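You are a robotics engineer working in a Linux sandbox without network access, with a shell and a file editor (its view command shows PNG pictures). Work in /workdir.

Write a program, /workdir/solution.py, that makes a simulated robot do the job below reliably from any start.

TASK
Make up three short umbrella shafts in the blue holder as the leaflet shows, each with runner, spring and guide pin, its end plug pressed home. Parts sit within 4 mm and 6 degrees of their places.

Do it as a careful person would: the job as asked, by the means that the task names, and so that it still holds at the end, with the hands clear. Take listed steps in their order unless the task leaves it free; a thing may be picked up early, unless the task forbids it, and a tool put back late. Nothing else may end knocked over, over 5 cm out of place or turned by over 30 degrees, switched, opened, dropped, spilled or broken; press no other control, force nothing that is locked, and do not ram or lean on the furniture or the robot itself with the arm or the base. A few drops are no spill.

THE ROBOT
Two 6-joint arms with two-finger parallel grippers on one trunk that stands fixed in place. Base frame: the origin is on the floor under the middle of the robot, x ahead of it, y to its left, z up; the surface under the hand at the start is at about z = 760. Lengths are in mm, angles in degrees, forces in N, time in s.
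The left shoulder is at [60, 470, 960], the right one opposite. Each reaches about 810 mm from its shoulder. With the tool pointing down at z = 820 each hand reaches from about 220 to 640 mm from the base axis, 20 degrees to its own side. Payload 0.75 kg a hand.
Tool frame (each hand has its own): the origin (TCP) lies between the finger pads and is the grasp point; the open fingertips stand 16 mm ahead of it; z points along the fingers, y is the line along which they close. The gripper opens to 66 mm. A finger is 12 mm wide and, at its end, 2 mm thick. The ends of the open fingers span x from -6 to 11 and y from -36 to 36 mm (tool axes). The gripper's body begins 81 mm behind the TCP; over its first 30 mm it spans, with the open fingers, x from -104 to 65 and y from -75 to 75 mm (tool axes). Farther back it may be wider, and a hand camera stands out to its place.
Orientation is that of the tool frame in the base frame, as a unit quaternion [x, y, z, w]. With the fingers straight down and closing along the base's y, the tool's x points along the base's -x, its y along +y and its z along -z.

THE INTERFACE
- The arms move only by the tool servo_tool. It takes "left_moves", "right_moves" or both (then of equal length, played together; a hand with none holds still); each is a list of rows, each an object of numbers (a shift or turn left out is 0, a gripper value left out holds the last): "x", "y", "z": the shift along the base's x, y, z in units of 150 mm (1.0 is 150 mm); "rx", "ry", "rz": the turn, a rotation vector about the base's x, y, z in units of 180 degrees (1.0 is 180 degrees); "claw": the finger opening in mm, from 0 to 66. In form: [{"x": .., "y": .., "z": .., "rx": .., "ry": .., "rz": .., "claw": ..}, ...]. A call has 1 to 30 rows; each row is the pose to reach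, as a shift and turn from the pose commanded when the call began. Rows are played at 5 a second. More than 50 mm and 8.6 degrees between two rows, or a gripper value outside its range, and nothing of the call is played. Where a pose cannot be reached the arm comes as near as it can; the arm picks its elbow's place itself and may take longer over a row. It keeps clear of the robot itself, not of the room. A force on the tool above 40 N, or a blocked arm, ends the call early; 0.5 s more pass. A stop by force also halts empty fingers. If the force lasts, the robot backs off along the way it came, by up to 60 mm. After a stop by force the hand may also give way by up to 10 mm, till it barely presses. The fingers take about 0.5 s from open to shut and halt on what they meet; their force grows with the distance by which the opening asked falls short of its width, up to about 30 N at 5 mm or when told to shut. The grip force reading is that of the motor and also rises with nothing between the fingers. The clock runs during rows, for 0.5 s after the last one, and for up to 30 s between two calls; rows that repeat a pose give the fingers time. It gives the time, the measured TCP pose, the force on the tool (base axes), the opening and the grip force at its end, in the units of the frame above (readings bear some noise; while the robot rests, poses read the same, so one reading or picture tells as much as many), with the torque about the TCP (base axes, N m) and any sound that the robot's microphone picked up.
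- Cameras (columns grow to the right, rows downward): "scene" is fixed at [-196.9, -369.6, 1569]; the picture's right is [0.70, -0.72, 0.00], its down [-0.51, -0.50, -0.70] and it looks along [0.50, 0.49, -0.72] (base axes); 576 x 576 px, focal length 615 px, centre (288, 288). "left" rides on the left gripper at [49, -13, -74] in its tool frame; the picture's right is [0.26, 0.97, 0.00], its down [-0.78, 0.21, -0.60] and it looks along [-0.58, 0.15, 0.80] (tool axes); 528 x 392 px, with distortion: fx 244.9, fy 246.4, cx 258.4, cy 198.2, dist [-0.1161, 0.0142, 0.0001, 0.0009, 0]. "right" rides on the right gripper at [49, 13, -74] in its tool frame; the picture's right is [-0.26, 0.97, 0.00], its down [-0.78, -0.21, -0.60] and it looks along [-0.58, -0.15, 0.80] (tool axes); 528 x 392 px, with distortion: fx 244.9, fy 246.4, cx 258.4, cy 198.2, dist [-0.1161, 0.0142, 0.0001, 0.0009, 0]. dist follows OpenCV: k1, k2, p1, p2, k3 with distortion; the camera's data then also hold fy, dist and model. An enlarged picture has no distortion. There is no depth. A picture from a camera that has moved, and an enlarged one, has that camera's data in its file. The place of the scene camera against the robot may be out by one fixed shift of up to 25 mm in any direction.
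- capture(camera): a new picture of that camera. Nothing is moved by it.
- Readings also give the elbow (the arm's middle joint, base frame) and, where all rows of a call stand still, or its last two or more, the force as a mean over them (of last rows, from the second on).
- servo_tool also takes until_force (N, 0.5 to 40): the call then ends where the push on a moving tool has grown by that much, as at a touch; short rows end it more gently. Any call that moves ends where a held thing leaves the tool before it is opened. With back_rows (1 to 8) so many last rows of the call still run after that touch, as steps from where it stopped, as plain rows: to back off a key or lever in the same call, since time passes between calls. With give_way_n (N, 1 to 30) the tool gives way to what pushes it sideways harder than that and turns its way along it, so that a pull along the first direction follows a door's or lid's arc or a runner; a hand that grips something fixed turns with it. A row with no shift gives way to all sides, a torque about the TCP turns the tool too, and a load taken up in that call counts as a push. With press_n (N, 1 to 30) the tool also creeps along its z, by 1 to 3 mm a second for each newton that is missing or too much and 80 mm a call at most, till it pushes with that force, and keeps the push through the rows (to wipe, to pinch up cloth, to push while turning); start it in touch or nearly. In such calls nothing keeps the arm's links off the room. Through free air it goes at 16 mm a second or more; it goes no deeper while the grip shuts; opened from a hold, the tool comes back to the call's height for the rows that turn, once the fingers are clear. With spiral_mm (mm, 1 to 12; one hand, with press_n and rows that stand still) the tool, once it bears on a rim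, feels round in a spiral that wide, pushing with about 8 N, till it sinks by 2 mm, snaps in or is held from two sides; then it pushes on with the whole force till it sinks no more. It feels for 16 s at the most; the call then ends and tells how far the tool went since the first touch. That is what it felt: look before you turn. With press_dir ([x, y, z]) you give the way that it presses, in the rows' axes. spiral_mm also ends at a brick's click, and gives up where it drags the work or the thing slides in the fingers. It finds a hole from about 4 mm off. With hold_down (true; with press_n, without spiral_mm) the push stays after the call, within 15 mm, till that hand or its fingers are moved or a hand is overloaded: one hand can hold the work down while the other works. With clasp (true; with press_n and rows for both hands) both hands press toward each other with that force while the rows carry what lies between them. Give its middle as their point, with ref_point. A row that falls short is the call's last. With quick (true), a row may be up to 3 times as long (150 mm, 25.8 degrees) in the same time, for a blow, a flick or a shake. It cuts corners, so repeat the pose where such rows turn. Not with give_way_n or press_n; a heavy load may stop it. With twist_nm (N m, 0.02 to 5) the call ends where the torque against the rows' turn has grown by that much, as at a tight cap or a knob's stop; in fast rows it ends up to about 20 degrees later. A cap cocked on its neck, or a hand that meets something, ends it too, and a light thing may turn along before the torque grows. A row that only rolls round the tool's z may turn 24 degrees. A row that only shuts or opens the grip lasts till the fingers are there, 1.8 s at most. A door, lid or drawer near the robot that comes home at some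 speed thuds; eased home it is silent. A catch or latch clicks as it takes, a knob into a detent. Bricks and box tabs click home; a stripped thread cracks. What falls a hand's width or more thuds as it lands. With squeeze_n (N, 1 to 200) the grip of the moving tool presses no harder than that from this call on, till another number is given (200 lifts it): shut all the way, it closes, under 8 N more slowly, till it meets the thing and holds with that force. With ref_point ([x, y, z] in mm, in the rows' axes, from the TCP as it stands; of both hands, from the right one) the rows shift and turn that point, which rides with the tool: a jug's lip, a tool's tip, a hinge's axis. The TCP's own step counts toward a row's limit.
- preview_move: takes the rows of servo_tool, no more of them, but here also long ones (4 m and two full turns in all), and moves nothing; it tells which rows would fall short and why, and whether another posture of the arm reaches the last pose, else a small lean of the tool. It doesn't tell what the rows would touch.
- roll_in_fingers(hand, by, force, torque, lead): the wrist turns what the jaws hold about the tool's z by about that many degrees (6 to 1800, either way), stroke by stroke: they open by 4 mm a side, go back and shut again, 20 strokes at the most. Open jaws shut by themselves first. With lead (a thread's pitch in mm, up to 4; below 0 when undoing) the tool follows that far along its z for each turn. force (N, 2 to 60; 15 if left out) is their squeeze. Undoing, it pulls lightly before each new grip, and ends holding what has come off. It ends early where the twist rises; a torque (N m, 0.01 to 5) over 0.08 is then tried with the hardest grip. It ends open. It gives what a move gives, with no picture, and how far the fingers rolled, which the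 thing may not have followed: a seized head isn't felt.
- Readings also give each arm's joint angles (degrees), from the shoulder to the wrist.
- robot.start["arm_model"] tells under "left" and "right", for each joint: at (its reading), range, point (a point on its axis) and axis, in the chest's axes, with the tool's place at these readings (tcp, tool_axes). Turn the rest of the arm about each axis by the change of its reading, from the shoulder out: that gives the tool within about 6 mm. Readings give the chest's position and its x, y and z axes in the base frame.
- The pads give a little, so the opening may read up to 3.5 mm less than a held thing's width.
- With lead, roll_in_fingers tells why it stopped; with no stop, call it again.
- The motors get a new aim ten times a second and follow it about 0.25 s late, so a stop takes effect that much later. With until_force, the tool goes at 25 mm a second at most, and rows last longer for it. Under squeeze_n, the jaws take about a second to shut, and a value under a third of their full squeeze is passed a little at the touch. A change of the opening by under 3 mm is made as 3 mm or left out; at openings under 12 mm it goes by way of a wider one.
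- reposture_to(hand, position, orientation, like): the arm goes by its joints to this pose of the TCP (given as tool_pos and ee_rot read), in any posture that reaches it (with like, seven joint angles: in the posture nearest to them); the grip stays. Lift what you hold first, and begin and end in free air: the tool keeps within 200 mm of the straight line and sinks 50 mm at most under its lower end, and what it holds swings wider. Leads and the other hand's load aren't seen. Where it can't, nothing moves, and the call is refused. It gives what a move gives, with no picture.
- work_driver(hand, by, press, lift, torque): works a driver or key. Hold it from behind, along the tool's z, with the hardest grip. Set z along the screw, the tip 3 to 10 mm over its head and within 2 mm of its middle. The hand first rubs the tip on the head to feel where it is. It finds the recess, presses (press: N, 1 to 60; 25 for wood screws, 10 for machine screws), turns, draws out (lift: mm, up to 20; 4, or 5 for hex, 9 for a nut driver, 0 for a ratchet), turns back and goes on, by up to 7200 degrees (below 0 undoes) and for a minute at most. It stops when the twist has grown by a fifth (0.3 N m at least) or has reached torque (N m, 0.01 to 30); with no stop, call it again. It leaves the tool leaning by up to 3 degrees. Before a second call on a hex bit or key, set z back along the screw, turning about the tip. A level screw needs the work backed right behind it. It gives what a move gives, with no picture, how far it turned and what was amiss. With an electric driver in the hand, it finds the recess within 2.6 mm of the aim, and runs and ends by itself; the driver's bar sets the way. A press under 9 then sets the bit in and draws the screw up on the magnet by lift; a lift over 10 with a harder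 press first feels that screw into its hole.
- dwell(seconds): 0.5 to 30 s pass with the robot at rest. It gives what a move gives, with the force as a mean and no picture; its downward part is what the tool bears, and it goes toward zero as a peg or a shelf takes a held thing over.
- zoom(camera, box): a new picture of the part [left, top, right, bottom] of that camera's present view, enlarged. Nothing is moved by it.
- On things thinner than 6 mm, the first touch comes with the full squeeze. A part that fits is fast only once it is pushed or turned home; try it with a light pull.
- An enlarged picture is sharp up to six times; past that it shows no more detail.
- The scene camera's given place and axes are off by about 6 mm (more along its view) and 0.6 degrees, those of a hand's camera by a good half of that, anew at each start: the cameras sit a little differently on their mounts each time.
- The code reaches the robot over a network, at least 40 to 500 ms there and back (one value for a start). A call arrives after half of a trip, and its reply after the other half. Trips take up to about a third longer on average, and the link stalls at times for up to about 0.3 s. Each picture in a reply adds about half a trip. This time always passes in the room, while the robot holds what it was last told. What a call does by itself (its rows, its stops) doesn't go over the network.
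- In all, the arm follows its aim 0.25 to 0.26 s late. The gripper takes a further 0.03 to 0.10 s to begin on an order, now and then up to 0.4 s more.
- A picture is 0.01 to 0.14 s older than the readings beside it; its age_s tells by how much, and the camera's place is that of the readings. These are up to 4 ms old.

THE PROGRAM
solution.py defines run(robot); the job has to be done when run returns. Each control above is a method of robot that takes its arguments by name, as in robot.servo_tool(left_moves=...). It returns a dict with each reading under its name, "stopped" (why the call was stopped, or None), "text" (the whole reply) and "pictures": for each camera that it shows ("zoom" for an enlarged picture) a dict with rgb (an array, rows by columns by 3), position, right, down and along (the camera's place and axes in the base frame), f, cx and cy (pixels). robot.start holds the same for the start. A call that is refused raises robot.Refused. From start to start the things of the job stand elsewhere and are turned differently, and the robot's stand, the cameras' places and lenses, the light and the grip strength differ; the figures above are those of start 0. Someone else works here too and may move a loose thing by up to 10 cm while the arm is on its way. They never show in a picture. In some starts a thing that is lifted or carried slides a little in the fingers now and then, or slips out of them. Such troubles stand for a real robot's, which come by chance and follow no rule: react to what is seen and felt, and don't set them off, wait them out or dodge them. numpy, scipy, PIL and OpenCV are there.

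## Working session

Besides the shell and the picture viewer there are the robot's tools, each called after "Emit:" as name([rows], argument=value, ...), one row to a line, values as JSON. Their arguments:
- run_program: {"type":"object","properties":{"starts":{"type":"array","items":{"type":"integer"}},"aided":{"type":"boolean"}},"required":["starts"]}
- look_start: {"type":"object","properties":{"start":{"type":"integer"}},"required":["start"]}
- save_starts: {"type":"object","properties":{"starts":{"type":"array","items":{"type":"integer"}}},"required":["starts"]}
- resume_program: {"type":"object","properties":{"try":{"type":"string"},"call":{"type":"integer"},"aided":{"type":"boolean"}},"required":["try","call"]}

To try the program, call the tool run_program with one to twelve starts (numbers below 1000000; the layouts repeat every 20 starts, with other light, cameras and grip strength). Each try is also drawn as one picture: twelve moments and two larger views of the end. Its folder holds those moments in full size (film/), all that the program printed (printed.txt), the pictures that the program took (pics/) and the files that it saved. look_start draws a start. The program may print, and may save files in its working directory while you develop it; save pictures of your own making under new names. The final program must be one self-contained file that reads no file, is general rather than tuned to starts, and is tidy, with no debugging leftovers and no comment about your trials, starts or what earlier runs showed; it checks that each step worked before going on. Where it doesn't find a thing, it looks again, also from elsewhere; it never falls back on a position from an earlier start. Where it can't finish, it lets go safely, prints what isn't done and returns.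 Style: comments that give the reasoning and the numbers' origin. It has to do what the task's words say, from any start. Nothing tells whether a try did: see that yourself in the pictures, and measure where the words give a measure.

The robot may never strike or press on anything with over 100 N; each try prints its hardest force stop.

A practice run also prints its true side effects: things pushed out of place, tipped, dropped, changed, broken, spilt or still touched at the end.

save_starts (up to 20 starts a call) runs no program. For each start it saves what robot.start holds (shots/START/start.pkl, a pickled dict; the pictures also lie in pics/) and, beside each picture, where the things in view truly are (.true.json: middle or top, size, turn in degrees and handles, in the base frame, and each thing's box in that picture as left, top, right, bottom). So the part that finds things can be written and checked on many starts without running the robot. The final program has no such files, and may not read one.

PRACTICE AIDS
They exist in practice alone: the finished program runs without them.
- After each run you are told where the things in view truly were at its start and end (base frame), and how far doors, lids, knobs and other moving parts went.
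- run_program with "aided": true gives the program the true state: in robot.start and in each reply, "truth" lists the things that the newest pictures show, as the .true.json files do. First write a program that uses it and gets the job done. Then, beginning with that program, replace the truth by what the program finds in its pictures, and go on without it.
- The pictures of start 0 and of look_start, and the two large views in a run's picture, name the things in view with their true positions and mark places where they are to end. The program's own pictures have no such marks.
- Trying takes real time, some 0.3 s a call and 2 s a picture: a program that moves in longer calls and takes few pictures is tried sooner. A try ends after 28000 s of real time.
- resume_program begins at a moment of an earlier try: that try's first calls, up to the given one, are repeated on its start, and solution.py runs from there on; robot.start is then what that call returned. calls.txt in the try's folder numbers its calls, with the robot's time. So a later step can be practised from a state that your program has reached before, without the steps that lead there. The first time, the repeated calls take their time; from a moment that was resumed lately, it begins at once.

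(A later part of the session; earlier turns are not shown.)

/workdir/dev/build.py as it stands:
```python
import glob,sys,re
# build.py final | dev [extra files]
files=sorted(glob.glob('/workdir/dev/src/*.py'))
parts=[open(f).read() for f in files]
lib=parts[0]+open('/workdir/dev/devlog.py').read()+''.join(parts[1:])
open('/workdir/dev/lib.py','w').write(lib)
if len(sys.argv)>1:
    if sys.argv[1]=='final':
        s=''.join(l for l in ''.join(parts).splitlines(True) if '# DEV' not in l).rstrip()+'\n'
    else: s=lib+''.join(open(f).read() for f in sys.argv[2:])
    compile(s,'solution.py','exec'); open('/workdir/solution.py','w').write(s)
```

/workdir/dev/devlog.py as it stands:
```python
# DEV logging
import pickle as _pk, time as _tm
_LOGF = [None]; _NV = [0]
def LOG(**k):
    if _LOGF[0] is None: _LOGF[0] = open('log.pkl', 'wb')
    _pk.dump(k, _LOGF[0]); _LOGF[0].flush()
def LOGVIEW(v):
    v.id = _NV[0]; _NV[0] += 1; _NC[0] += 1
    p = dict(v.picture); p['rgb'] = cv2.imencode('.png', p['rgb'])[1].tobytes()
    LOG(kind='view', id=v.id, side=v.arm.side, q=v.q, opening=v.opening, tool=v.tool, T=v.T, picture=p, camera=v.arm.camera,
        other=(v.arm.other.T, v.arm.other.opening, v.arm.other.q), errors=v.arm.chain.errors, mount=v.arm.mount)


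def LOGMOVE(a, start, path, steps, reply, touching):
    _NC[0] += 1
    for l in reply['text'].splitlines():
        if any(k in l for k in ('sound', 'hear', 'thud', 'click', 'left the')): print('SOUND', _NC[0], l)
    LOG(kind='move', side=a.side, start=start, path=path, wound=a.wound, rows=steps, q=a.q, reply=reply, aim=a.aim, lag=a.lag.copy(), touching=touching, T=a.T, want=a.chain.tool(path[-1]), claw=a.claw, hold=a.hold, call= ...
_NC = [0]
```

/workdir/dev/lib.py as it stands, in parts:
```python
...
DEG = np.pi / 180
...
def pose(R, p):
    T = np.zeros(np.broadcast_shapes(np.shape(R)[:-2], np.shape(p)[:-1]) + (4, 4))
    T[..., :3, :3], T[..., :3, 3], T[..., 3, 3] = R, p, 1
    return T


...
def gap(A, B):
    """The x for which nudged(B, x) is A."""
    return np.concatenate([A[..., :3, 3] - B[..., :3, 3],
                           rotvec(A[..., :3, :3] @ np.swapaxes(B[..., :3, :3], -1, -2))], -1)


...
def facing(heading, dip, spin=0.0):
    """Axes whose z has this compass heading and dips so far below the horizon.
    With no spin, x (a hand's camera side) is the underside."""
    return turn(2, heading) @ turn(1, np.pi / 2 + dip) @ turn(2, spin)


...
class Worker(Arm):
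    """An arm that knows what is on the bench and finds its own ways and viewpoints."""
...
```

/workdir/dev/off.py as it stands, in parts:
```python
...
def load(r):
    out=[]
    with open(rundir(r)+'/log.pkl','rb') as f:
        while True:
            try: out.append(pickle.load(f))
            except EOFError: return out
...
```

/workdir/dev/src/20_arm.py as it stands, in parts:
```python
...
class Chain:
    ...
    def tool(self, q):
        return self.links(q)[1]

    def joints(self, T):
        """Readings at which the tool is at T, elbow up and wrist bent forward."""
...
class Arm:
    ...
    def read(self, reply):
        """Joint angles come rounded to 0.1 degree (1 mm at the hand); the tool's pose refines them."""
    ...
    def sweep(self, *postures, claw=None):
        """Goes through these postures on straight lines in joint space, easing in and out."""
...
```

Emit:
run_program(starts=[1,3,6,9,10,11,12,16], aided=true)

```text
start 1: the program crashed; ended at 247 s after 95 calls; force stops 0; side effects: none; picture: runs/007_start1/film.png
truly, at the start (base frame, mm): short shaft middle [269.0, 266.0, 780.0], turned -1.0 degrees; wide runner middle [323.0, 149.0, 776.0], turned 30.0 degrees; short spring middle [279.0, -217.0, 780.0], turned -14.0 degrees; white guide pin middle [429.0, -126.0, 790.0], turned -90.0 degrees; short shaft middle [306.0, 266.0, 780.0], turned -1.0 degrees; wide runner middle [470.0, 56.0, 776.0], turned -54.0 degrees; short spring middle [315.0, -226.0, 780.0], turned -14.0 degrees; white guide pin middle [429.0, -171.0, 790.0], turned -90.0 degrees; short shaft middle [343.0, 265.0, 780.0], turned -1.0 degrees; wide runner middle [327.0, 9.0, 776.0], turned -76.0 degrees; short spring middle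 [351.0, -234.0, 780.0], turned -14.0 degrees; white guide pin middle [429.0, -216.0, 790.0], turned -90.0 degrees; grey end plug middle [351.0, 74.0, 769.0], turned -6.0 degrees; grey end plug middle [341.0, 34.0, 769.0], turned -16.0 degrees; grey end plug middle [366.0, -40.0, 771.0], turned 151.0 degrees; wooden shaft rest middle [306.0, 266.0, 771.0], turned -91.0 degrees
truly, at the end (base frame, mm): short shaft middle [269.0, 266.0, 780.0], turned -1.0 degrees; wide runner middle [323.0, 149.0, 776.0], turned 30.0 degrees; short spring middle [279.0, -217.0, 780.0], turned -14.0 degrees; white guide pin middle [429.0, -126.0, 790.0], turned -90.0 degrees; short shaft middle [306.0, 266.0, 780.0], turned -1.0 degrees; wide runner middle [470.0, 56.0, 776.0], turned -54.0 degrees; short spring middle [315.0, -226.0, 780.0], turned -14.0 degrees; white guide pin middle [429.0, -171.0, 790.0], turned -90.0 degrees; short shaft middle [343.0, 265.0, 780.0], turned -1.0 degrees; wide runner middle [327.0, 9.0, 776.0], turned -76.0 degrees; short spring middle [351.0, -234.0, 780.0], turned -14.0 degrees; white guide pin middle [429.0, -216.0, 790.0], turned -90.0 degrees; grey end plug middle [351.0, 74.0, 769.0], turned -6.0 degrees; grey end plug middle [341.0, 34.0, 769.0], turned -16.0 degrees; grey end plug middle [366.0, -40.0, 771.0], turned 151.0 degrees; leaflet middle [493.0, 385.0, 893.0], turned -90.0 degrees
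[array([1.9, 3.1, 1.5, 1.4, 3.6, 2.5, 2.5, 2.1, 3. ]), array([4.9, 1.9, 2.2, 1.8, 3.4, 5.8, 3.8, 7.1, 1.1])] 20
left | [0.  0.2 0.3] 6:5.5 [0.8 0.5 1.4] | [-0.6 -0.8  2.3] 6:1.8 [ 1.   0.8 -0.4] | [-0.4  0.4  0.1] 6:4.0 [-0.3  0.9 -0.2]
Traceback (most recent call last):
  File "solution.py", line 958, in run
    arm.go_best(q, cost, 25); v = View(arm, pts); dirs.append(unit(v.T[:3, 3] - pts.mean(0))); LOG(kind='tag', view=v.id, tag='survey')
    ~~~~~~~~~~~^^^^^^^^^^^^^
  File "solution.py", line 849, in go_best
    raise Trouble(f"no room for the {self.side} hand's camera")
<run_path>.Trouble: no room for the right hand's camera

start 3: the program ran to its end; ended at 318 s after 139 calls; force stops 0; side effects: none; picture: runs/007_start3/film.png
truly, at the start (base frame, mm): short shaft middle [266.0, 180.0, 780.0], turned 3.0 degrees; wide runner middle [345.0, 45.0, 776.0], turned -98.0 degrees; short spring middle [286.0, -328.0, 780.0], turned 8.0 degrees; white guide pin middle [444.0, -262.0, 790.0], turned -95.0 degrees; short shaft middle [303.0, 183.0, 780.0], turned 3.0 degrees; wide runner middle [349.0, -69.0, 776.0], turned -100.0 degrees; short spring middle [322.0, -323.0, 780.0], turned 8.0 degrees; white guide pin middle [439.0, -306.0, 790.0], turned -95.0 degrees; short shaft middle [340.0, 185.0, 780.0], turned 3.0 degrees; wide runner middle [402.0, -211.0, 776.0], turned -90.0 degrees; short spring middle [359.0, -318.0, 780.0], turned 8.0 degrees; white guide pin middle [435.0, -351.0, 790.0], turned -95.0 degrees; grey end plug middle [258.0, 37.0, 769.0], turned 146.0 degrees; grey end plug middle [269.0, -67.0, 778.0], turned -80.0 degrees; grey end plug middle [334.0, -167.0, 769.0], turned 167.0 degrees; wooden spring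 rest middle [322.0, -323.0, 771.0], turned -82.0 degrees
truly, at the end (base frame, mm): short shaft middle [266.0, 180.0, 780.0], turned 3.0 degrees; wide runner middle [345.0, 45.0, 776.0], turned -98.0 degrees; short spring middle [286.0, -328.0, 780.0], turned 8.0 degrees; white guide pin middle [444.0, -262.0, 790.0], turned -95.0 degrees; short shaft middle [303.0, 183.0, 780.0], turned 3.0 degrees; wide runner middle [349.0, -69.0, 776.0], turned -100.0 degrees; short spring middle [322.0, -323.0, 780.0], turned 8.0 degrees; white guide pin middle [439.0, -306.0, 790.0], turned -95.0 degrees; short shaft middle [340.0, 185.0, 780.0], turned 3.0 degrees; wide runner middle [402.0, -211.0, 776.0], turned -90.0 degrees; short spring middle [359.0, -318.0, 780.0], turned 8.0 degrees; white guide pin middle [435.0, -351.0, 790.0], turned -95.0 degrees; grey end plug middle [258.0, 37.0, 769.0], turned 146.0 degrees; grey end plug middle [269.0, -67.0, 778.0], turned -80.0 degrees; grey end plug middle [334.0, -167.0, 769.0], turned 167.0 degrees; leaflet middle [493.0, 285.0, 893.0], turned -90.0 degrees
[array([7.6, 3. , 1.9, 3.6, 1.8, 2.8, 3.7, 2.6, 2.1]), array([5. , 2. , 1.5, 2.8, 2.2, 1.7, 2. , 1.4, 2.2])] 21
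left | [ 0.4 -0.3  1.9] 6:1.7 [0.2 0.2 1.2] | [-0.5 -0.6  0.8] 3:0.9 [0.7 0.7 1. ] | [-0.1 -1.1  1. ] 6:2.0 [ 0.  -0.8  1.9]
right | [-0.4  0.3  0. ] 6:2.2 [0.1 0.9 0.7] | [-0.5  0.7  1.1] 6:3.9 [-0.5  1.2  0.4] | [ 0.1  0.1 -0. ] 6:3.6 [0.9 0.3 0.5]
time 194.81760907173157

start 6: the program crashed; ended at 254 s after 93 calls; force stops 0; side effects: none; picture: runs/007_start6/film.png
truly, at the start (base frame, mm): short shaft middle [256.0, 258.0, 780.0], turned -1.0 degrees; wide runner middle [470.0, 70.0, 776.0], turned 121.0 degrees; short spring middle [284.0, -233.0, 780.0], turned 17.0 degrees; white guide pin middle [437.0, -151.0, 790.0], turned -93.0 degrees; short shaft middle [293.0, 257.0, 780.0], turned -1.0 degrees; wide runner middle [351.0, 52.0, 776.0], turned -83.0 degrees; short spring middle [319.0, -221.0, 780.0], turned 17.0 degrees; white guide pin middle [435.0, -196.0, 790.0], turned -93.0 degrees; short shaft middle [330.0, 256.0, 780.0], turned -1.0 degrees; wide runner middle [395.0, -86.0, 776.0], turned 162.0 degrees; short spring middle [355.0, -210.0, 780.0], turned 17.0 degrees; white guide pin middle [433.0, -241.0, 790.0], turned -93.0 degrees; grey end plug middle [321.0, 149.0, 769.0], turned -180.0 degrees; grey end plug middle [276.0, 46.0, 778.0], turned -91.0 degrees; grey end plug middle [335.0, -16.0, 769.0], turned 71.0 degrees; wooden guide block middle [436.0, -196.0, 772.0], turned -93.0 degrees
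truly, at the end (base frame, mm): short shaft middle [256.0, 258.0, 780.0], turned -1.0 degrees; wide runner middle [470.0, 70.0, 776.0], turned 121.0 degrees; short spring middle [284.0, -233.0, 780.0], turned 17.0 degrees; white guide pin middle [437.0, -151.0, 790.0], turned -93.0 degrees; short shaft middle [293.0, 257.0, 780.0], turned -1.0 degrees; wide runner middle [351.0, 52.0, 776.0], turned -83.0 degrees; short spring middle [319.0, -221.0, 780.0], turned 17.0 degrees; white guide pin middle [435.0, -196.0, 790.0], turned -93.0 degrees; short shaft middle [330.0, 256.0, 780.0], turned -1.0 degrees; wide runner middle [395.0, -86.0, 776.0], turned 162.0 degrees; short spring middle [355.0, -210.0, 780.0], turned 17.0 degrees; white guide pin middle [433.0, -241.0, 790.0], turned -93.0 degrees; grey end plug middle [321.0, 149.0, 769.0], turned -180.0 degrees; grey end plug middle [276.0, 46.0, 778.0], turned -91.0 degrees; grey end plug middle [335.0, -16.0, 769.0], turned 71.0 degrees; leaflet middle [480.0, 380.0, 893.0], turned -88.0 degrees
[array([4. , 2.6, 1.7, 1.7, 1.9, 1.2, 3.6, 1.9, 3.3]), array([5.3, 4.2, 3.5, 3.8, 3.4, 4.5, 2.7, 2.7, 3.8])] 20
left | [ 0.2 -0.   0.1] 6:1.1 [ 0.  -0.6  0.8] | [ 0.3 -0.3  1.3] 6:3.5 [-0.3 -0.  -1.2] | [0.9 1.6 0.1] 6:2.0 [-0.3 -0.8  0.5]
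Traceback (most recent call last):
  File "solution.py", line 958, in run
    arm.go_best(q, cost, 25); v = View(arm, pts); dirs.append(unit(v.T[:3, 3] - pts.mean(0))); LOG(kind='tag', view=v.id, tag='survey')
    ~~~~~~~~~~~^^^^^^^^^^^^^
  File "solution.py", line 849, in go_best
    raise Trouble(f"no room for the {self.side} hand's camera")
<run_path>.Trouble: no room for the right hand's camera

start 9: the program crashed; ended at 266 s after 96 calls; force stops 0; side effects: none; picture: runs/007_start9/film.png
truly, at the start (base frame, mm): short shaft middle [332.0, 278.0, 780.0], turned 1.0 degrees; wide runner middle [389.0, 59.0, 776.0], turned 29.0 degrees; short spring middle [327.0, -205.0, 780.0], turned 20.0 degrees; white guide pin middle [469.0, -167.0, 790.0], turned -93.0 degrees; short shaft middle [369.0, 278.0, 780.0], turned 1.0 degrees; wide runner middle [404.0, 135.0, 776.0], turned -172.0 degrees; short spring middle [362.0, -193.0, 780.0], turned 20.0 degrees; white guide pin middle [467.0, -212.0, 790.0], turned -93.0 degrees; short shaft middle [406.0, 279.0, 780.0], turned 1.0 degrees; wide runner middle [383.0, -26.0, 776.0], turned 118.0 degrees; short spring middle [397.0, -180.0, 780.0], turned 20.0 degrees; white guide pin middle [464.0, -257.0, 790.0], turned -93.0 degrees; grey end plug middle [315.0, 137.0, 769.0], turned -165.0 degrees; grey end plug middle [322.0, 30.0, 778.0], turned -90.0 degrees; grey end plug middle [294.0, -68.0, 769.0], turned -146.0 degrees; wooden spring rest middle [362.0, -193.0, 771.0], turned -70.0 degrees
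truly, at the end (base frame, mm): short shaft middle [332.0, 278.0, 780.0], turned 1.0 degrees; wide runner middle [389.0, 59.0, 776.0], turned 29.0 degrees; short spring middle [327.0, -205.0, 780.0], turned 20.0 degrees; white guide pin middle [469.0, -167.0, 790.0], turned -93.0 degrees; short shaft middle [369.0, 278.0, 780.0], turned 1.0 degrees; wide runner middle [404.0, 135.0, 776.0], turned -172.0 degrees; short spring middle [362.0, -193.0, 780.0], turned 20.0 degrees; white guide pin middle [467.0, -212.0, 790.0], turned -93.0 degrees; short shaft middle [406.0, 279.0, 780.0], turned 1.0 degrees; wide runner middle [383.0, -26.0, 776.0], turned 118.0 degrees; short spring middle [397.0, -180.0, 780.0], turned 20.0 degrees; white guide pin middle [464.0, -257.0, 790.0], turned -93.0 degrees; grey end plug middle [315.0, 137.0, 769.0], turned -165.0 degrees; grey end plug middle [322.0, 30.0, 778.0], turned -90.0 degrees; grey end plug middle [294.0, -68.0, 769.0], turned -146.0 degrees; leaflet middle [543.0, 385.0, 893.0], turned -90.0 degrees
[array([3.2, 2.5, 3.6, 1.8, 3. , 3. , 2.5, 2.6, 1.3]), array([4.7, 2.7, 2.7, 6.1, 2.2, 2.8, 6.8, 2.1, 2.4])] 22
left | [-0.7 -1.8  0.7] 6:1.3 [0.1 0.  0.7] | [ 0.3  1.3 -0.5] 6:1.6 [-0.1 -0.6 -0. ] | [-0.   1.3  0.1] 6:3.2 [ 0.3 -0.5 -0.7]
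Traceback (most recent call last):
  File "solution.py", line 958, in run
    arm.go_best(q, cost, 25); v = View(arm, pts); dirs.append(unit(v.T[:3, 3] - pts.mean(0))); LOG(kind='tag', view=v.id, tag='survey')
    ~~~~~~~~~~~^^^^^^^^^^^^^
  File "solution.py", line 849, in go_best
    raise Trouble(f"no room for the {self.side} hand's camera")
<run_path>.Trouble: no room for the right hand's camera

start 10: the program crashed; ended at 257 s after 91 calls; force stops 0; side effects: none; picture: runs/007_start10/film.png
truly, at the start (base frame, mm): short shaft middle [299.0, 264.0, 780.0], turned 4.0 degrees; wide runner middle [535.0, 145.0, 776.0], turned -138.0 degrees; short spring middle [307.0, -141.0, 780.0], turned 4.0 degrees; white guide pin middle [446.0, -89.0, 790.0], turned -91.0 degrees; short shaft middle [336.0, 267.0, 780.0], turned 4.0 degrees; wide runner middle [370.0, 114.0, 776.0], turned -121.0 degrees; short spring middle [343.0, -139.0, 780.0], turned 4.0 degrees; white guide pin middle [445.0, -134.0, 790.0], turned -91.0 degrees; short shaft middle [373.0, 269.0, 780.0], turned 4.0 degrees; wide runner middle [378.0, 28.0, 776.0], turned 74.0 degrees; short spring middle [380.0, -136.0, 780.0], turned 4.0 degrees; white guide pin middle [445.0, -179.0, 790.0], turned -91.0 degrees; grey end plug middle [452.0, 32.0, 777.0], turned -153.0 degrees; grey end plug middle [305.0, 78.0, 778.0], turned -90.0 degrees; grey end plug middle [344.0, -43.0, 769.0], turned 161.0 degrees; wooden spring rest middle [343.0, -139.0, 771.0], turned -86.0 degrees
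truly, at the end (base frame, mm): short shaft middle [299.0, 264.0, 780.0], turned 4.0 degrees; wide runner middle [535.0, 145.0, 776.0], turned -138.0 degrees; short spring middle [307.0, -141.0, 780.0], turned 4.0 degrees; white guide pin middle [446.0, -89.0, 790.0], turned -91.0 degrees; short shaft middle [336.0, 267.0, 780.0], turned 4.0 degrees; wide runner middle [370.0, 114.0, 776.0], turned -121.0 degrees; short spring middle [343.0, -139.0, 780.0], turned 4.0 degrees; white guide pin middle [445.0, -134.0, 790.0], turned -91.0 degrees; short shaft middle [373.0, 269.0, 780.0], turned 4.0 degrees; wide runner middle [378.0, 28.0, 776.0], turned 74.0 degrees; short spring middle [380.0, -136.0, 780.0], turned 4.0 degrees; white guide pin middle [445.0, -179.0, 790.0], turned -91.0 degrees; grey end plug middle [452.0, 32.0, 777.0], turned -153.0 degrees; grey end plug middle [305.0, 78.0, 778.0], turned -90.0 degrees; grey end plug middle [344.0, -43.0, 769.0], turned 161.0 degrees; leaflet middle [543.0, 435.0, 893.0], turned -90.0 degrees
[array([2.7, 3.2, 2.5, 2.6, 1.6, 3.5, 3.6, 2.2, 2.6]), array([2.6, 2.9, 1.6, 2.4, 1.3, 2.3, 2.2, 2.5, 1.3])] 20
left | [-0.2  0.1  0.4] 6:2.6 [0.9 0.7 0.8] | [-0.1  0.1  0.2] 6:4.6 [ 0.2  0.1 -0.4] | [-0.5 -0.1 -0.3] 6:1.4 [-0.3  0.3 -0.6]
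Traceback (most recent call last):
  File "solution.py", line 958, in run
    arm.go_best(q, cost, 25); v = View(arm, pts); dirs.append(unit(v.T[:3, 3] - pts.mean(0))); LOG(kind='tag', view=v.id, tag='survey')
    ~~~~~~~~~~~^^^^^^^^^^^^^
  File "solution.py", line 849, in go_best
    raise Trouble(f"no room for the {self.side} hand's camera")
<run_path>.Trouble: no room for the right hand's camera

start 11: the program crashed; ended at 217 s after 86 calls; force stops 0; side effects: none; picture: runs/007_start11/film.png
truly, at the start (base frame, mm): short shaft middle [332.0, 341.0, 780.0], turned 5.0 degrees; wide runner middle [501.0, 171.0, 776.0], turned -24.0 degrees; short spring middle [311.0, -108.0, 780.0], turned 1.0 degrees; white guide pin middle [449.0, -93.0, 790.0], turned -84.0 degrees; short shaft middle [369.0, 345.0, 780.0], turned 5.0 degrees; wide runner middle [341.0, 57.0, 776.0], turned -121.0 degrees; short spring middle [348.0, -107.0, 780.0], turned 1.0 degrees; white guide pin middle [454.0, -138.0, 790.0], turned -84.0 degrees; short shaft middle [405.0, 348.0, 780.0], turned 5.0 degrees; wide runner middle [458.0, -37.0, 776.0], turned 90.0 degrees; short spring middle [385.0, -106.0, 780.0], turned 1.0 degrees; white guide pin middle [458.0, -183.0, 790.0], turned -84.0 degrees; grey end plug middle [339.0, 156.0, 769.0], turned -103.0 degrees; grey end plug middle [400.0, 180.0, 778.0], turned -88.0 degrees; grey end plug middle [337.0, 7.0, 769.0], turned 107.0 degrees; wooden plug block middle [400.0, 180.0, 768.0], turned -88.0 degrees
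truly, at the end (base frame, mm): short shaft middle [332.0, 341.0, 780.0], turned 5.0 degrees; wide runner middle [501.0, 171.0, 776.0], turned -24.0 degrees; short spring middle [311.0, -108.0, 780.0], turned 1.0 degrees; white guide pin middle [449.0, -93.0, 790.0], turned -84.0 degrees; short shaft middle [369.0, 345.0, 780.0], turned 5.0 degrees; wide runner middle [341.0, 57.0, 776.0], turned -121.0 degrees; short spring middle [348.0, -107.0, 780.0], turned 1.0 degrees; white guide pin middle [454.0, -138.0, 790.0], turned -84.0 degrees; short shaft middle [405.0, 348.0, 780.0], turned 5.0 degrees; wide runner middle [458.0, -37.0, 776.0], turned 90.0 degrees; short spring middle [385.0, -106.0, 780.0], turned 1.0 degrees; white guide pin middle [458.0, -183.0, 790.0], turned -84.0 degrees; grey end plug middle [339.0, 156.0, 769.0], turned -103.0 degrees; grey end plug middle [400.0, 180.0, 778.0], turned -88.0 degrees; grey end plug middle [337.0, 7.0, 769.0], turned 107.0 degrees; leaflet middle [543.0, 435.0, 893.0], turned -90.0 degrees
[array([8.2, 4.9, 2. , 2.7, 2.1, 1.4, 2.4, 1.7, 3.6]), array([3.6, 3.2, 2.3, 2.3, 5. , 3.2, 0.9, 1.7, 2.2])] 19
left | [-0.9 -1.6 -0.7] 6:4.2 [-2.4  0.9 -2.7] | [ 0.4 -1.1  0.5] 6:1.7 [-0.1  0.8 -0.8] | [-0.4 -0.1  1.1] 6:0.8 [-0.1  0.4 -0.8]
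Traceback (most recent call last):
  File "solution.py", line 958, in run
    arm.go_best(q, cost, 25); v = View(arm, pts); dirs.append(unit(v.T[:3, 3] - pts.mean(0))); LOG(kind='tag', view=v.id, tag='survey')
    ~~~~~~~~~~~^^^^^^^^^^^^^
  File "solution.py", line 849, in go_best
    raise Trouble(f"no room for the {self.side} hand's camera")
<run_path>.Trouble: no room for the right hand's camera

start 12: the program ran to its end; ended at 330 s after 139 calls; force stops 0; side effects: none; picture: runs/007_start12/film.png
truly, at the start (base frame, mm): short shaft middle [266.0, 170.0, 780.0], turned -2.0 degrees; wide runner middle [341.0, 45.0, 776.0], turned 73.0 degrees; short spring middle [286.0, -259.0, 780.0], turned 0.0 degrees; white guide pin middle [407.0, -258.0, 790.0], turned -89.0 degrees; short shaft middle [303.0, 169.0, 780.0], turned -2.0 degrees; wide runner middle [235.0, 30.0, 776.0], turned 30.0 degrees; short spring middle [323.0, -259.0, 780.0], turned 0.0 degrees; white guide pin middle [408.0, -303.0, 790.0], turned -89.0 degrees; short shaft middle [340.0, 168.0, 780.0], turned -2.0 degrees; wide runner middle [351.0, -113.0, 776.0], turned -78.0 degrees; short spring middle [360.0, -259.0, 780.0], turned 0.0 degrees; white guide pin middle [409.0, -348.0, 790.0], turned -89.0 degrees; grey end plug middle [414.0, 59.0, 769.0], turned 93.0 degrees; grey end plug middle [318.0, -61.0, 769.0], turned -137.0 degrees; grey end plug middle [300.0, -168.0, 769.0], turned -94.0 degrees; wooden guide block middle [409.0, -303.0, 772.0], turned -89.0 degrees
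truly, at the end (base frame, mm): short shaft middle [266.0, 170.0, 780.0], turned -2.0 degrees; wide runner middle [341.0, 45.0, 776.0], turned 73.0 degrees; short spring middle [286.0, -259.0, 780.0], turned 0.0 degrees; white guide pin middle [407.0, -258.0, 790.0], turned -89.0 degrees; short shaft middle [303.0, 169.0, 780.0], turned -2.0 degrees; wide runner middle [235.0, 30.0, 776.0], turned 30.0 degrees; short spring middle [323.0, -259.0, 780.0], turned 0.0 degrees; white guide pin middle [408.0, -303.0, 790.0], turned -89.0 degrees; short shaft middle [340.0, 168.0, 780.0], turned -2.0 degrees; wide runner middle [351.0, -113.0, 776.0], turned -78.0 degrees; short spring middle [360.0, -259.0, 780.0], turned 0.0 degrees; white guide pin middle [409.0, -348.0, 790.0], turned -89.0 degrees; grey end plug middle [414.0, 59.0, 769.0], turned 93.0 degrees; grey end plug middle [318.0, -61.0, 769.0], turned -137.0 degrees; grey end plug middle [300.0, -168.0, 769.0], turned -94.0 degrees; leaflet middle [481.0, 289.0, 893.0], turned -92.0 degrees
[array([5.2, 2.1, 3. , 1.6, 1.2, 1.5, 1.9, 1.8, 2.2]), array([5.6, 1.5, 1.9, 2.1, 1.4, 1.5, 2.5, 1.6, 2. ])] 20
left | [ 0.6  0.3 -1.1] 6:5.1 [ 0.6  0.9 -0.6] | [-0.2 -0.5 -1. ] 6:6.9 [-0.1  0.9  0.6] | [-0.6  1.4  0.4] 3:0.9 [-0.   0.3  0.4]
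right | [-0.8  0.8 -0.5] 6:3.6 [-1.7 -1.1 -3.6] | [-0.   1.  -0.1] 6:3.6 [-0.1  0.4  1.2] | [ 0.6 -0.5  0.2] 6:1.0 [1.1 1.1 1.2]
time 199.43230605125427

start 16: the program crashed; ended at 225 s after 90 calls; force stops 0; side effects: none; picture: runs/007_start16/film.png
truly, at the start (base frame, mm): short shaft middle [256.0, 293.0, 780.0], turned -4.0 degrees; wide runner middle [307.0, 138.0, 776.0], turned -170.0 degrees; short spring middle [276.0, -140.0, 780.0], turned -13.0 degrees; white guide pin middle [432.0, -91.0, 790.0], turned -95.0 degrees; short shaft middle [293.0, 291.0, 780.0], turned -4.0 degrees; wide runner middle [313.0, 3.0, 776.0], turned -57.0 degrees; short spring middle [312.0, -148.0, 780.0], turned -13.0 degrees; white guide pin middle [428.0, -136.0, 790.0], turned -95.0 degrees; short shaft middle [330.0, 288.0, 780.0], turned -4.0 degrees; wide runner middle [370.0, -41.0, 776.0], turned -171.0 degrees; short spring middle [348.0, -156.0, 780.0], turned -13.0 degrees; white guide pin middle [424.0, -181.0, 790.0], turned -95.0 degrees; grey end plug middle [253.0, 110.0, 778.0], turned -93.0 degrees; grey end plug middle [251.0, 65.0, 778.0], turned -93.0 degrees; grey end plug middle [249.0, 20.0, 778.0], turned -93.0 degrees; wooden spring rest middle [312.0, -148.0, 771.0], turned -103.0 degrees
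truly, at the end (base frame, mm): short shaft middle [256.0, 293.0, 780.0], turned -4.0 degrees; wide runner middle [307.0, 138.0, 776.0], turned -170.0 degrees; short spring middle [276.0, -140.0, 780.0], turned -13.0 degrees; white guide pin middle [432.0, -91.0, 790.0], turned -95.0 degrees; short shaft middle [293.0, 291.0, 780.0], turned -4.0 degrees; wide runner middle [313.0, 3.0, 776.0], turned -57.0 degrees; short spring middle [312.0, -148.0, 780.0], turned -13.0 degrees; white guide pin middle [428.0, -136.0, 790.0], turned -95.0 degrees; short shaft middle [330.0, 288.0, 780.0], turned -4.0 degrees; wide runner middle [370.0, -41.0, 776.0], turned -171.0 degrees; short spring middle [348.0, -156.0, 780.0], turned -13.0 degrees; white guide pin middle [424.0, -181.0, 790.0], turned -95.0 degrees; grey end plug middle [253.0, 110.0, 778.0], turned -93.0 degrees; grey end plug middle [251.0, 65.0, 778.0], turned -93.0 degrees; grey end plug middle [249.0, 20.0, 778.0], turned -93.0 degrees; leaflet middle [488.0, 423.0, 893.0], turned -89.0 degrees
[array([5.3, 2.2, 2.4, 2.4, 1.3, 1.3, 2.3, 4. , 3. ]), array([5.6, 1.9, 2. , 2.2, 3.8, 1.7, 2.2, 2.2, 2.3])] 20
left | [-0.4 -0.4  0.8] 6:1.7 [ 0.3  0.9 -0.2] | [ 0.2  0.4 -1.2] 6:4.0 [ 0.8 -1.3  1. ] | [ 0.3 -0.   1. ] 6:4.1 [-0.2  0.6 -0.4]
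Traceback (most recent call last):
  File "solution.py", line 958, in run
    arm.go_best(q, cost, 25); v = View(arm, pts); dirs.append(unit(v.T[:3, 3] - pts.mean(0))); LOG(kind='tag', view=v.id, tag='survey')
    ~~~~~~~~~~~^^^^^^^^^^^^^
  File "solution.py", line 849, in go_best
    raise Trouble(f"no room for the {self.side} hand's camera")
<run_path>.Trouble: no room for the right hand's camera
```

```bash
cd /workdir/dev; cat > t6.py <<'E'
from off import *
L=load(sys.argv[1]); M=[e for e in L if e['kind']=='move' and e['side']==sys.argv[2]]
for a,e in list(zip(M,M[1:]))[int(sys.argv[3]):int(sys.argv[4])]:
    ask=(e['path'][-1]-e['start'])/DEG; got=(e['q']-e['start'])/DEG; lag=(e['aim']-e['q'])/DEG
    print(e['call'],' | '.join((f'{ask[j]:5.2f}' if abs(ask[j])>1e-4 else '     ')+f' {got[j]:5.2f} {lag[j]:5.2f}' for j in range(6)))
print(e['lag'][:3],(e['lag'][3:6]/DEG),(e['lag'][6:]/DEG).reshape(4,6))
E
python3 t6.py 7_12 left -24 -7; python3 t6.py 7_16 left -19 -2
```

```text
64        0.01  0.29 |        0.13 -0.91 |        0.00  0.38 |        0.03  0.51 | -0.31 -0.28 -0.58 | -0.12 -0.30 -0.12
65        0.03  0.26 | -0.26 -0.12 -2.59 |        0.11  0.27 | -0.16 -0.29  0.32 |        0.00 -0.58 |  0.28  0.43  0.07
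66        0.03  0.23 | -0.18 -0.41 -2.32 |        0.22  0.05 |  0.15  0.20  0.52 | -0.19 -0.17 -0.58 |        0.20 -0.13
67       -0.01  0.24 |  0.13  0.05 -0.66 |        0.49 -0.44 |  0.10  0.56  0.07 | -0.33 -0.75 -0.15 |       -0.42  0.29
68       -0.00  0.24 | -0.10 -0.15 -2.38 |        0.11 -0.55 |  0.20  0.33  0.24 |        0.12 -0.27 | -0.21 -0.68  0.22
69        0.16  0.08 |       -0.03 -2.35 |       -0.08 -0.47 |       -0.09  0.33 | -0.25 -0.42 -0.25 |  0.50  0.50  0.28
70  0.00  0.00  0.08 |  0.40  0.51 -0.80 |  0.31  0.24  0.43 |  0.67  0.77  0.22 | -0.40 -0.11 -0.64 | -0.89 -1.02  0.09
71 -0.27 -0.27 -0.21 | -1.26 -1.43 -2.27 | -2.01 -1.75 -0.74 | -3.27 -3.40  0.25 |  2.79  2.57 -0.04 |  3.63  3.81  0.16
72  0.00 -0.00  0.19 |  1.28  1.44 -0.84 |  0.78  0.65  0.48 |  1.97  1.79  0.51 | -1.08 -1.10 -0.38 | -2.71 -2.61 -0.14
73       -0.00  0.19 | -0.14 -0.38 -2.17 |        0.79 -0.31 |  1.57  1.71  0.28 |  0.31  0.07  0.15 | -1.37 -1.78  0.31
74       -0.01  0.19 |       -0.01 -2.16 |        0.04 -0.35 |  0.86  0.98  0.26 | -0.51 -0.27 -0.56 | -0.31 -0.34  0.09
75       -0.01  0.20 |        0.01 -2.17 |        0.00 -0.35 |        0.12  0.14 | -0.24 -0.01 -0.65 | -0.17 -0.16  0.05
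76        0.11  0.09 |       -0.02 -2.16 |       -0.00 -0.35 | -0.11 -0.34  0.44 | -0.23 -0.73 -0.01 |        0.22 -0.17
77       -0.03  0.11 | -0.11  0.01 -2.42 |       -0.02 -0.33 | -0.24 -0.31  0.39 |  0.27  0.30  0.00 |  0.47  0.89 -0.10
78        0.02  0.10 | -0.09 -0.04 -2.42 |        0.00 -0.33 |  0.13 -0.34  0.87 |        0.22 -0.21 | -0.31  0.38 -0.74
79  0.00  0.00  0.09 |  0.40  0.33 -0.70 |  0.31  0.24  0.48 |  0.65  0.39  0.83 | -0.39 -0.10 -0.65 | -0.88 -0.70 -0.46
80 -0.09 -0.30 -0.03 | -1.18 -0.88 -2.67 | -1.96 -2.12 -0.45 | -3.86 -3.55  0.16 |  1.84  2.01 -0.23 |  3.92  3.63  0.24
[-0.97 -0.11  1.64] [ 0.24 -0.21  0.3 ] [[ 0.   -0.13 -0.14 -0.97  0.02  0.  ]
 [ 0.2   0.29  0.25  0.03  0.2   0.12]
 [ 0.    0.06  0.07  0.12  0.11  0.  ]
 [ 0.03 -0.21  0.11 -0.06 -0.02 -0.24]]
72  0.11  0.20  0.07 |  1.67  1.76 -0.48 |  0.58  0.66 -0.14 |  4.18  4.28  0.33 | -0.46 -0.61 -0.16 | -5.21 -5.32 -0.13
73  0.50  0.45  0.17 | -0.38 -0.32 -1.89 |        0.19 -0.33 |  0.88  1.54 -0.29 | -0.83 -0.70 -0.36 |       -0.98  0.85
74        0.19 -0.02 | -0.08 -0.07 -1.87 |       -0.01 -0.33 |  0.20  0.29  0.01 | -0.18 -0.37 -0.10 |  0.35  0.19  0.54
75       -0.00 -0.02 | -0.08 -0.13 -1.82 |        0.01 -0.34 | -0.57 -0.81  0.05 | -0.25 -0.13 -0.35 |  0.97  1.20  0.23
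76       -0.01 -0.00 |        0.02 -1.84 |       -0.03 -0.31 |  0.21 -0.30  0.63 |       -0.02 -0.34 | -0.80 -0.01 -0.98
77        0.01 -0.02 |        0.01 -1.85 |       -0.01 -0.30 |  0.47 -0.20  0.95 |       -0.08 -0.26 | -0.47  0.00 -0.99
78        0.00 -0.02 |       -0.01 -1.84 |        0.01 -0.31 |  0.63 -0.00  1.11 |       -0.01 -0.24 | -0.14  0.00 -0.82
79  0.00 -0.01 -0.01 |  0.58  0.59 -0.46 |  0.28  0.23 -0.06 |  1.78  2.49 -0.03 | -0.22 -0.25 -0.23 | -1.96 -3.20  0.48
80 -0.72 -1.01  0.10 | -1.85 -1.85 -1.84 | -1.40 -1.43 -0.84 | -7.91 -7.59 -0.23 |  2.54  2.52  0.07 |  8.29  8.19  0.50
81  0.29  0.21  0.35 |  1.67  1.66 -0.45 |  0.95  0.75  0.13 |  4.48  4.07  0.74 | -0.81 -0.45 -0.60 | -5.30 -5.12 -0.48
82        0.24  0.11 |  0.37  0.25 -0.33 |        0.45 -0.31 |  0.57  1.14 -0.04 |  0.28  0.07  0.17 | -0.95 -1.78  0.44
83        0.00  0.11 |        0.06 -0.39 |        0.05 -0.37 |  0.52  0.67  0.16 | -0.66 -0.57 -0.45 |  0.36  0.29  0.70
84       -0.01  0.12 | -0.14 -0.25 -1.71 |       -0.03 -0.33 |       -0.00  0.16 | -0.13 -0.15 -0.37 |        0.51  0.19
85       -0.00  0.12 |       -0.01 -1.70 |        0.01 -0.34 | -0.27  0.13 -0.52 |        0.02 -0.39 |  0.06 -0.09  0.81
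86       -0.02  0.15 |       -0.03 -1.67 |        0.04 -0.38 | -0.38 -0.74  0.06 |       -0.07 -0.32 |  0.07  0.26  0.52
87        0.03  0.11 |  0.14  0.25 -0.49 |       -0.03 -0.35 |  0.71  0.20  0.75 |       -0.18 -0.14 | -0.15 -0.00 -0.20
88  0.00 -0.04  0.15 |  0.59  0.66 -0.50 |  0.27  0.10  0.21 |  1.70  0.92  1.19 | -0.21  0.05 -0.64 | -1.89 -1.06 -0.95
[ 0.57 -0.19  2.17] [ 0.18 -0.2  -0.01] [[ 0.   -0.15 -0.12 -0.41 -0.54  0.  ]
 [ 0.14  0.19  0.17  0.16  0.19  0.36]
 [ 0.    0.08  0.07  0.25  0.17  0.  ]
 [ 0.09 -0.01  0.09  0.05 -0.07  0.09]]
```

```bash
cd /workdir/dev; cat > x3.py <<'E'
def run(robot):
    L, R = Worker(robot, 'left', []), Worker(robot, 'right', [])
    L.other, R.other = R, L
    L.sweep(np.radians([-15, -20, 105, 0, 70, 0]))
    a = R; a.sweep(a.chain.joints(pose(facing(20 * DEG, 40 * DEG), [-10, -70, 200])))
    f = open('out.txt', 'w'); print(a.q / DEG, file=f)
    def raw(d, n=1, hold=1, tag=''):
        d = np.radians(d); aims = a.aim + d * np.r_[np.linspace(0, 1, n + 1), [1] * hold][:, None]
        P = a.nominal.tool(aims); steps = gap(P[1:], P[0]) / ([150] * 3 + [np.pi] * 3); q = a.q
        r = robot.servo_tool(right_moves=[dict(zip(("x", "y", "z", "rx", "ry", "rz"), s)) for s in steps.tolist()]); a.read(r); a.aim = aims[-1]
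        print(f'{tag}{n:2d} {r["t"]:5.1f}', ' | '.join((f'{d[j]/DEG:5.2f}' if d[j] else '     ') + (f' {(a.q-q)[j]/DEG:5.2f}' if abs(a.q-q)[j]>.035*DEG else '      ')+f' {(a.aim-a.q)[j]/DEG:5.2f}' for j in range(6)), file=f)
    for n in (1, 3, 10):
        raw([0, 3, 2.5, 0, 0, 0], 15); raw([0] * 6); raw([0, -1.7, 0, 0, 0, 0], n); raw([0] * 6); raw([0, -1.3, -2.5, 0, 0, 0], 15)
    for s in (1, -1):
        for k in range(9): raw([0, 0, 0, .12 * s, 0, 0])
    for s in (1, -1):
        for k in range(7): raw([0, 0, 0, .25 * s, 0, -.25 * s])
    for n in (1, 5):
        for s in (1, -1): raw([0, 0, 0, 1.2 * s, 0, 0], n)
        for s in (1, -1): raw([0, 0, 0, 0, 1.2 * s, 0], n)
        for s in (1, -1): raw([.7 * s, 0, 0, 0, 0, 0], n)
    f.close()
E
python3 build.py dev x3.py
```

```text
(no output)
```

Emit:
run_program(starts=[12], aided=true)

```text
start 12: the program ran to its end; ended at 90 s after 61 calls; force stops 0; side effects: none; picture: runs/008_start12/film.png
truly, at the start (base frame, mm): short shaft middle [266.0, 170.0, 780.0], turned -2.0 degrees; wide runner middle [341.0, 45.0, 776.0], turned 73.0 degrees; short spring middle [286.0, -259.0, 780.0], turned 0.0 degrees; white guide pin middle [407.0, -258.0, 790.0], turned -89.0 degrees; short shaft middle [303.0, 169.0, 780.0], turned -2.0 degrees; wide runner middle [235.0, 30.0, 776.0], turned 30.0 degrees; short spring middle [323.0, -259.0, 780.0], turned 0.0 degrees; white guide pin middle [408.0, -303.0, 790.0], turned -89.0 degrees; short shaft middle [340.0, 168.0, 780.0], turned -2.0 degrees; wide runner middle [351.0, -113.0, 776.0], turned -78.0 degrees; short spring middle [360.0, -259.0, 780.0], turned 0.0 degrees; white guide pin middle [409.0, -348.0, 790.0], turned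 -89.0 degrees; grey end plug middle [414.0, 59.0, 769.0], turned 93.0 degrees; grey end plug middle [318.0, -61.0, 769.0], turned -137.0 degrees; grey end plug middle [300.0, -168.0, 769.0], turned -94.0 degrees; wooden guide block middle [409.0, -303.0, 772.0], turned -89.0 degrees
truly, at the end (base frame, mm): short shaft middle [266.0, 170.0, 780.0], turned -2.0 degrees; wide runner middle [341.0, 45.0, 776.0], turned 73.0 degrees; short spring middle [286.0, -259.0, 780.0], turned 0.0 degrees; white guide pin middle [407.0, -258.0, 790.0], turned -89.0 degrees; short shaft middle [303.0, 169.0, 780.0], turned -2.0 degrees; wide runner middle [235.0, 30.0, 776.0], turned 30.0 degrees; short spring middle [323.0, -259.0, 780.0], turned 0.0 degrees; white guide pin middle [408.0, -303.0, 790.0], turned -89.0 degrees; short shaft middle [340.0, 168.0, 780.0], turned -2.0 degrees; wide runner middle [351.0, -113.0, 776.0], turned -78.0 degrees; short spring middle [360.0, -259.0, 780.0], turned 0.0 degrees; white guide pin middle [409.0, -348.0, 790.0], turned -89.0 degrees; grey end plug middle [414.0, 59.0, 769.0], turned 93.0 degrees; grey end plug middle [318.0, -61.0, 769.0], turned -137.0 degrees; grey end plug middle [300.0, -168.0, 769.0], turned -94.0 degrees; wooden plug block middle [272.0, -70.0, 768.0], turned -90.0 degrees
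```

```bash
cat /workdir/runs/008*/out.txt
```

```text
[ 58.52815458  17.07562148 100.98791037 -58.9076284   34.14572303
  81.1133717 ]
15  12.2             -0.23 |  3.00  3.28 -0.60 |  2.50  2.59 -0.09 |       -0.69  0.18 |       -0.99  0.10 |        0.40 -0.34
 1  13.1             -0.23 |             -0.62 |             -0.08 |              0.18 |              0.10 |             -0.35
 1  14.1             -0.19 | -1.70 -0.26 -2.06 |        0.05 -0.13 |        0.81 -0.63 |        0.32 -0.23 |       -0.49  0.14
 1  15.1             -0.19 |             -2.07 |             -0.12 |             -0.60 |             -0.24 |       -0.12  0.26
15  18.9       -0.09 -0.11 | -1.30 -1.49 -1.88 | -2.50 -1.92 -0.70 |        0.26 -0.86 |       -0.11 -0.13 |       -0.45  0.72
15  22.6             -0.10 |  3.00  1.73 -0.61 |  2.50  1.68  0.12 |       -0.55 -0.31 |        0.08 -0.21 |        0.96 -0.25
 1  23.6             -0.10 |             -0.61 |              0.12 |             -0.31 |             -0.21 |             -0.25
 3  25.0             -0.07 | -1.70 -0.16 -2.15 |        0.12  0.01 |             -0.32 |        0.11 -0.31 |       -0.20 -0.05
 1  26.0             -0.08 |             -2.15 |              0.02 |             -0.31 |             -0.35 |             -0.03
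15  29.7             -0.05 | -1.30 -1.65 -1.81 | -2.50 -1.47 -1.02 |        0.32 -0.63 |       -0.33 -0.02 |       -0.47  0.43
15  33.5        0.04 -0.09 |  3.00  1.63 -0.43 |  2.50  1.43  0.05 |        0.06 -0.69 |        0.21 -0.23 |        0.15  0.29
 1  34.5             -0.09 |             -0.43 |              0.05 |             -0.69 |             -0.23 |              0.29
10  37.2             -0.07 | -1.70       -2.14 |              0.02 |             -0.71 |        0.23 -0.46 |       -0.07  0.35
 1  38.2             -0.08 |             -2.13 |              0.02 |             -0.71 |             -0.46 |              0.35
15  42.0       -0.07 -0.01 | -1.30 -1.47 -1.96 | -2.50 -1.61 -0.87 |       -0.17 -0.54 |       -0.44 -0.02 |              0.35
 1  43.0             -0.00 |             -1.96 |             -0.86 |  0.12       -0.42 |             -0.02 |              0.36
 1  43.9             -0.01 |       -0.15 -1.80 |             -0.86 |  0.12 -0.25 -0.04 |       -0.04  0.03 |        0.28  0.07
 1  44.9             -0.01 |             -1.81 |       -0.04 -0.83 |  0.12  0.53 -0.45 |              0.06 |       -0.28  0.36
 1  45.9             -0.01 |             -1.81 |             -0.84 |  0.12  0.07 -0.40 |              0.05 |              0.38
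 1  46.9             -0.01 |             -1.79 |       -0.10 -0.73 |  0.12 -0.05 -0.23 |        0.20 -0.15 |        0.53 -0.14
 1  47.8             -0.01 |             -1.78 |             -0.74 |  0.12       -0.11 |             -0.15 |             -0.14
 1  48.8             -0.01 |             -1.77 |             -0.76 |  0.12        0.01 |             -0.14 |             -0.14
 1  49.8             -0.00 |             -1.77 |             -0.75 |  0.12 -0.13  0.26 |             -0.12 |        0.28 -0.42
 1  50.8             -0.02 |             -1.80 |       -0.04 -0.71 |  0.12  0.62 -0.24 |        0.04 -0.16 |       -0.28 -0.14
 1  51.7             -0.02 |             -1.80 |             -0.71 | -0.12       -0.36 |             -0.16 |             -0.14
 1  52.7             -0.02 |             -1.80 |             -0.71 | -0.12       -0.48 |             -0.16 |             -0.14
 1  53.7             -0.01 |             -1.82 |       -0.10 -0.61 | -0.12 -0.31 -0.29 |       -0.22  0.06 |       -0.20  0.06
 1  54.6             -0.01 |             -1.81 |             -0.60 | -0.12       -0.41 |              0.07 |              0.06
 1  55.6             -0.01 |             -1.81 |             -0.60 | -0.12       -0.53 |              0.07 |              0.06
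 1  56.6             -0.01 |             -1.81 |             -0.60 | -0.12       -0.65 |              0.07 |              0.06
 1  57.6             -0.04 |             -1.82 |             -0.61 | -0.12 -0.38 -0.39 |        0.10 -0.04 |        0.23 -0.17
 1  58.5             -0.03 |             -1.82 |             -0.63 | -0.12  0.08 -0.59 |             -0.06 |       -0.14 -0.02
 1  59.5             -0.03 |             -1.82 |             -0.63 | -0.12       -0.71 |             -0.06 |             -0.02
 1  60.5             -0.03 |             -1.81 |             -0.62 |  0.25       -0.48 |             -0.06 | -0.25 -0.07 -0.20
 1  61.5       -0.04  0.01 |             -1.84 |             -0.60 |  0.25  0.20 -0.43 |       -0.10  0.05 | -0.25 -0.68  0.23
 1  62.4              0.01 |             -1.83 |             -0.60 |  0.25       -0.18 |              0.04 | -0.25       -0.02
 1  63.4              0.01 |             -1.83 |             -0.60 |  0.25        0.07 |              0.04 | -0.25       -0.27
 1  64.4              0.02 |             -1.80 |             -0.63 |  0.25        0.33 |        0.10 -0.05 | -0.25       -0.50
 1  65.4        0.07 -0.05 |             -1.81 |             -0.61 |  0.25        0.56 |        0.07 -0.12 | -0.25       -0.77
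 1  66.3             -0.03 |             -1.80 |       -0.12 -0.49 |  0.25  1.58 -0.77 |        0.10 -0.21 | -0.25 -1.24  0.22
 1  67.3             -0.03 |             -1.81 |       -0.08 -0.41 | -0.25       -1.03 |             -0.25 |  0.25        0.44
 1  68.3             -0.04 |       -0.05 -1.76 |        0.06 -0.47 | -0.25 -0.77 -0.51 |             -0.24 |  0.25  0.72 -0.02
 1  69.3             -0.04 |             -1.77 |             -0.46 | -0.25       -0.75 |             -0.24 |  0.25        0.23
 1  70.2             -0.04 |             -1.77 |             -0.46 | -0.25       -1.00 |             -0.24 |  0.25        0.48
 1  71.2             -0.03 |        0.05 -1.81 |       -0.04 -0.42 | -0.25 -0.84 -0.42 |             -0.21 |  0.25  0.68  0.05
 1  72.2             -0.03 |             -1.81 |             -0.42 | -0.25       -0.67 |             -0.21 |  0.25        0.30
 1  73.2             -0.03 |             -1.82 |             -0.41 | -0.25 -0.69 -0.23 |             -0.24 |  0.25  0.72 -0.16
 1  74.1             -0.03 |             -1.78 |        0.04 -0.45 |  1.20  1.59 -0.62 |        0.08 -0.32 |       -0.64  0.47
 1  75.1             -0.01 |             -1.81 |             -0.43 | -1.20 -1.30 -0.52 |       -0.14 -0.18 |        0.10  0.37
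 1  76.1             -0.04 |             -1.81 |             -0.42 |       -0.37 -0.15 |  1.20  1.02  0.00 |        0.63 -0.26
 1  77.1             -0.03 |             -1.80 |             -0.45 |        0.69 -0.84 | -1.20 -0.59 -0.61 |       -1.01  0.76
 1  78.0  0.70  0.44  0.23 |             -1.78 |             -0.44 |       -0.33 -0.51 |       -0.49 -0.12 |        0.43  0.33
 1  79.0 -0.70 -0.14 -0.33 |             -1.76 |             -0.46 |             -0.51 |        0.14 -0.26 |              0.36
 5  80.8       -0.08 -0.25 |             -1.79 |       -0.04 -0.43 |  1.20  1.03 -0.34 |             -0.24 |              0.34
 5  82.5             -0.26 |       -0.05 -1.74 |             -0.43 | -1.20 -0.91 -0.63 |        0.08 -0.32 |        0.18  0.16
 5  84.3       -0.12 -0.14 |             -1.76 |             -0.42 |       -0.42 -0.21 |  1.20  0.59  0.29 |        0.31 -0.15
 5  86.1             -0.13 |             -1.76 |             -0.41 |        0.28 -0.49 | -1.20 -0.40 -0.50 |       -0.24  0.09
 5  87.9  0.70  0.47  0.10 |       -0.04 -1.72 |             -0.41 |        0.42 -0.91 |       -0.09 -0.41 |       -0.59  0.67
 5  89.7 -0.70 -0.29 -0.31 |             -1.71 |             -0.42 |       -1.06  0.15 |       -0.35 -0.06 |        1.05 -0.38
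```

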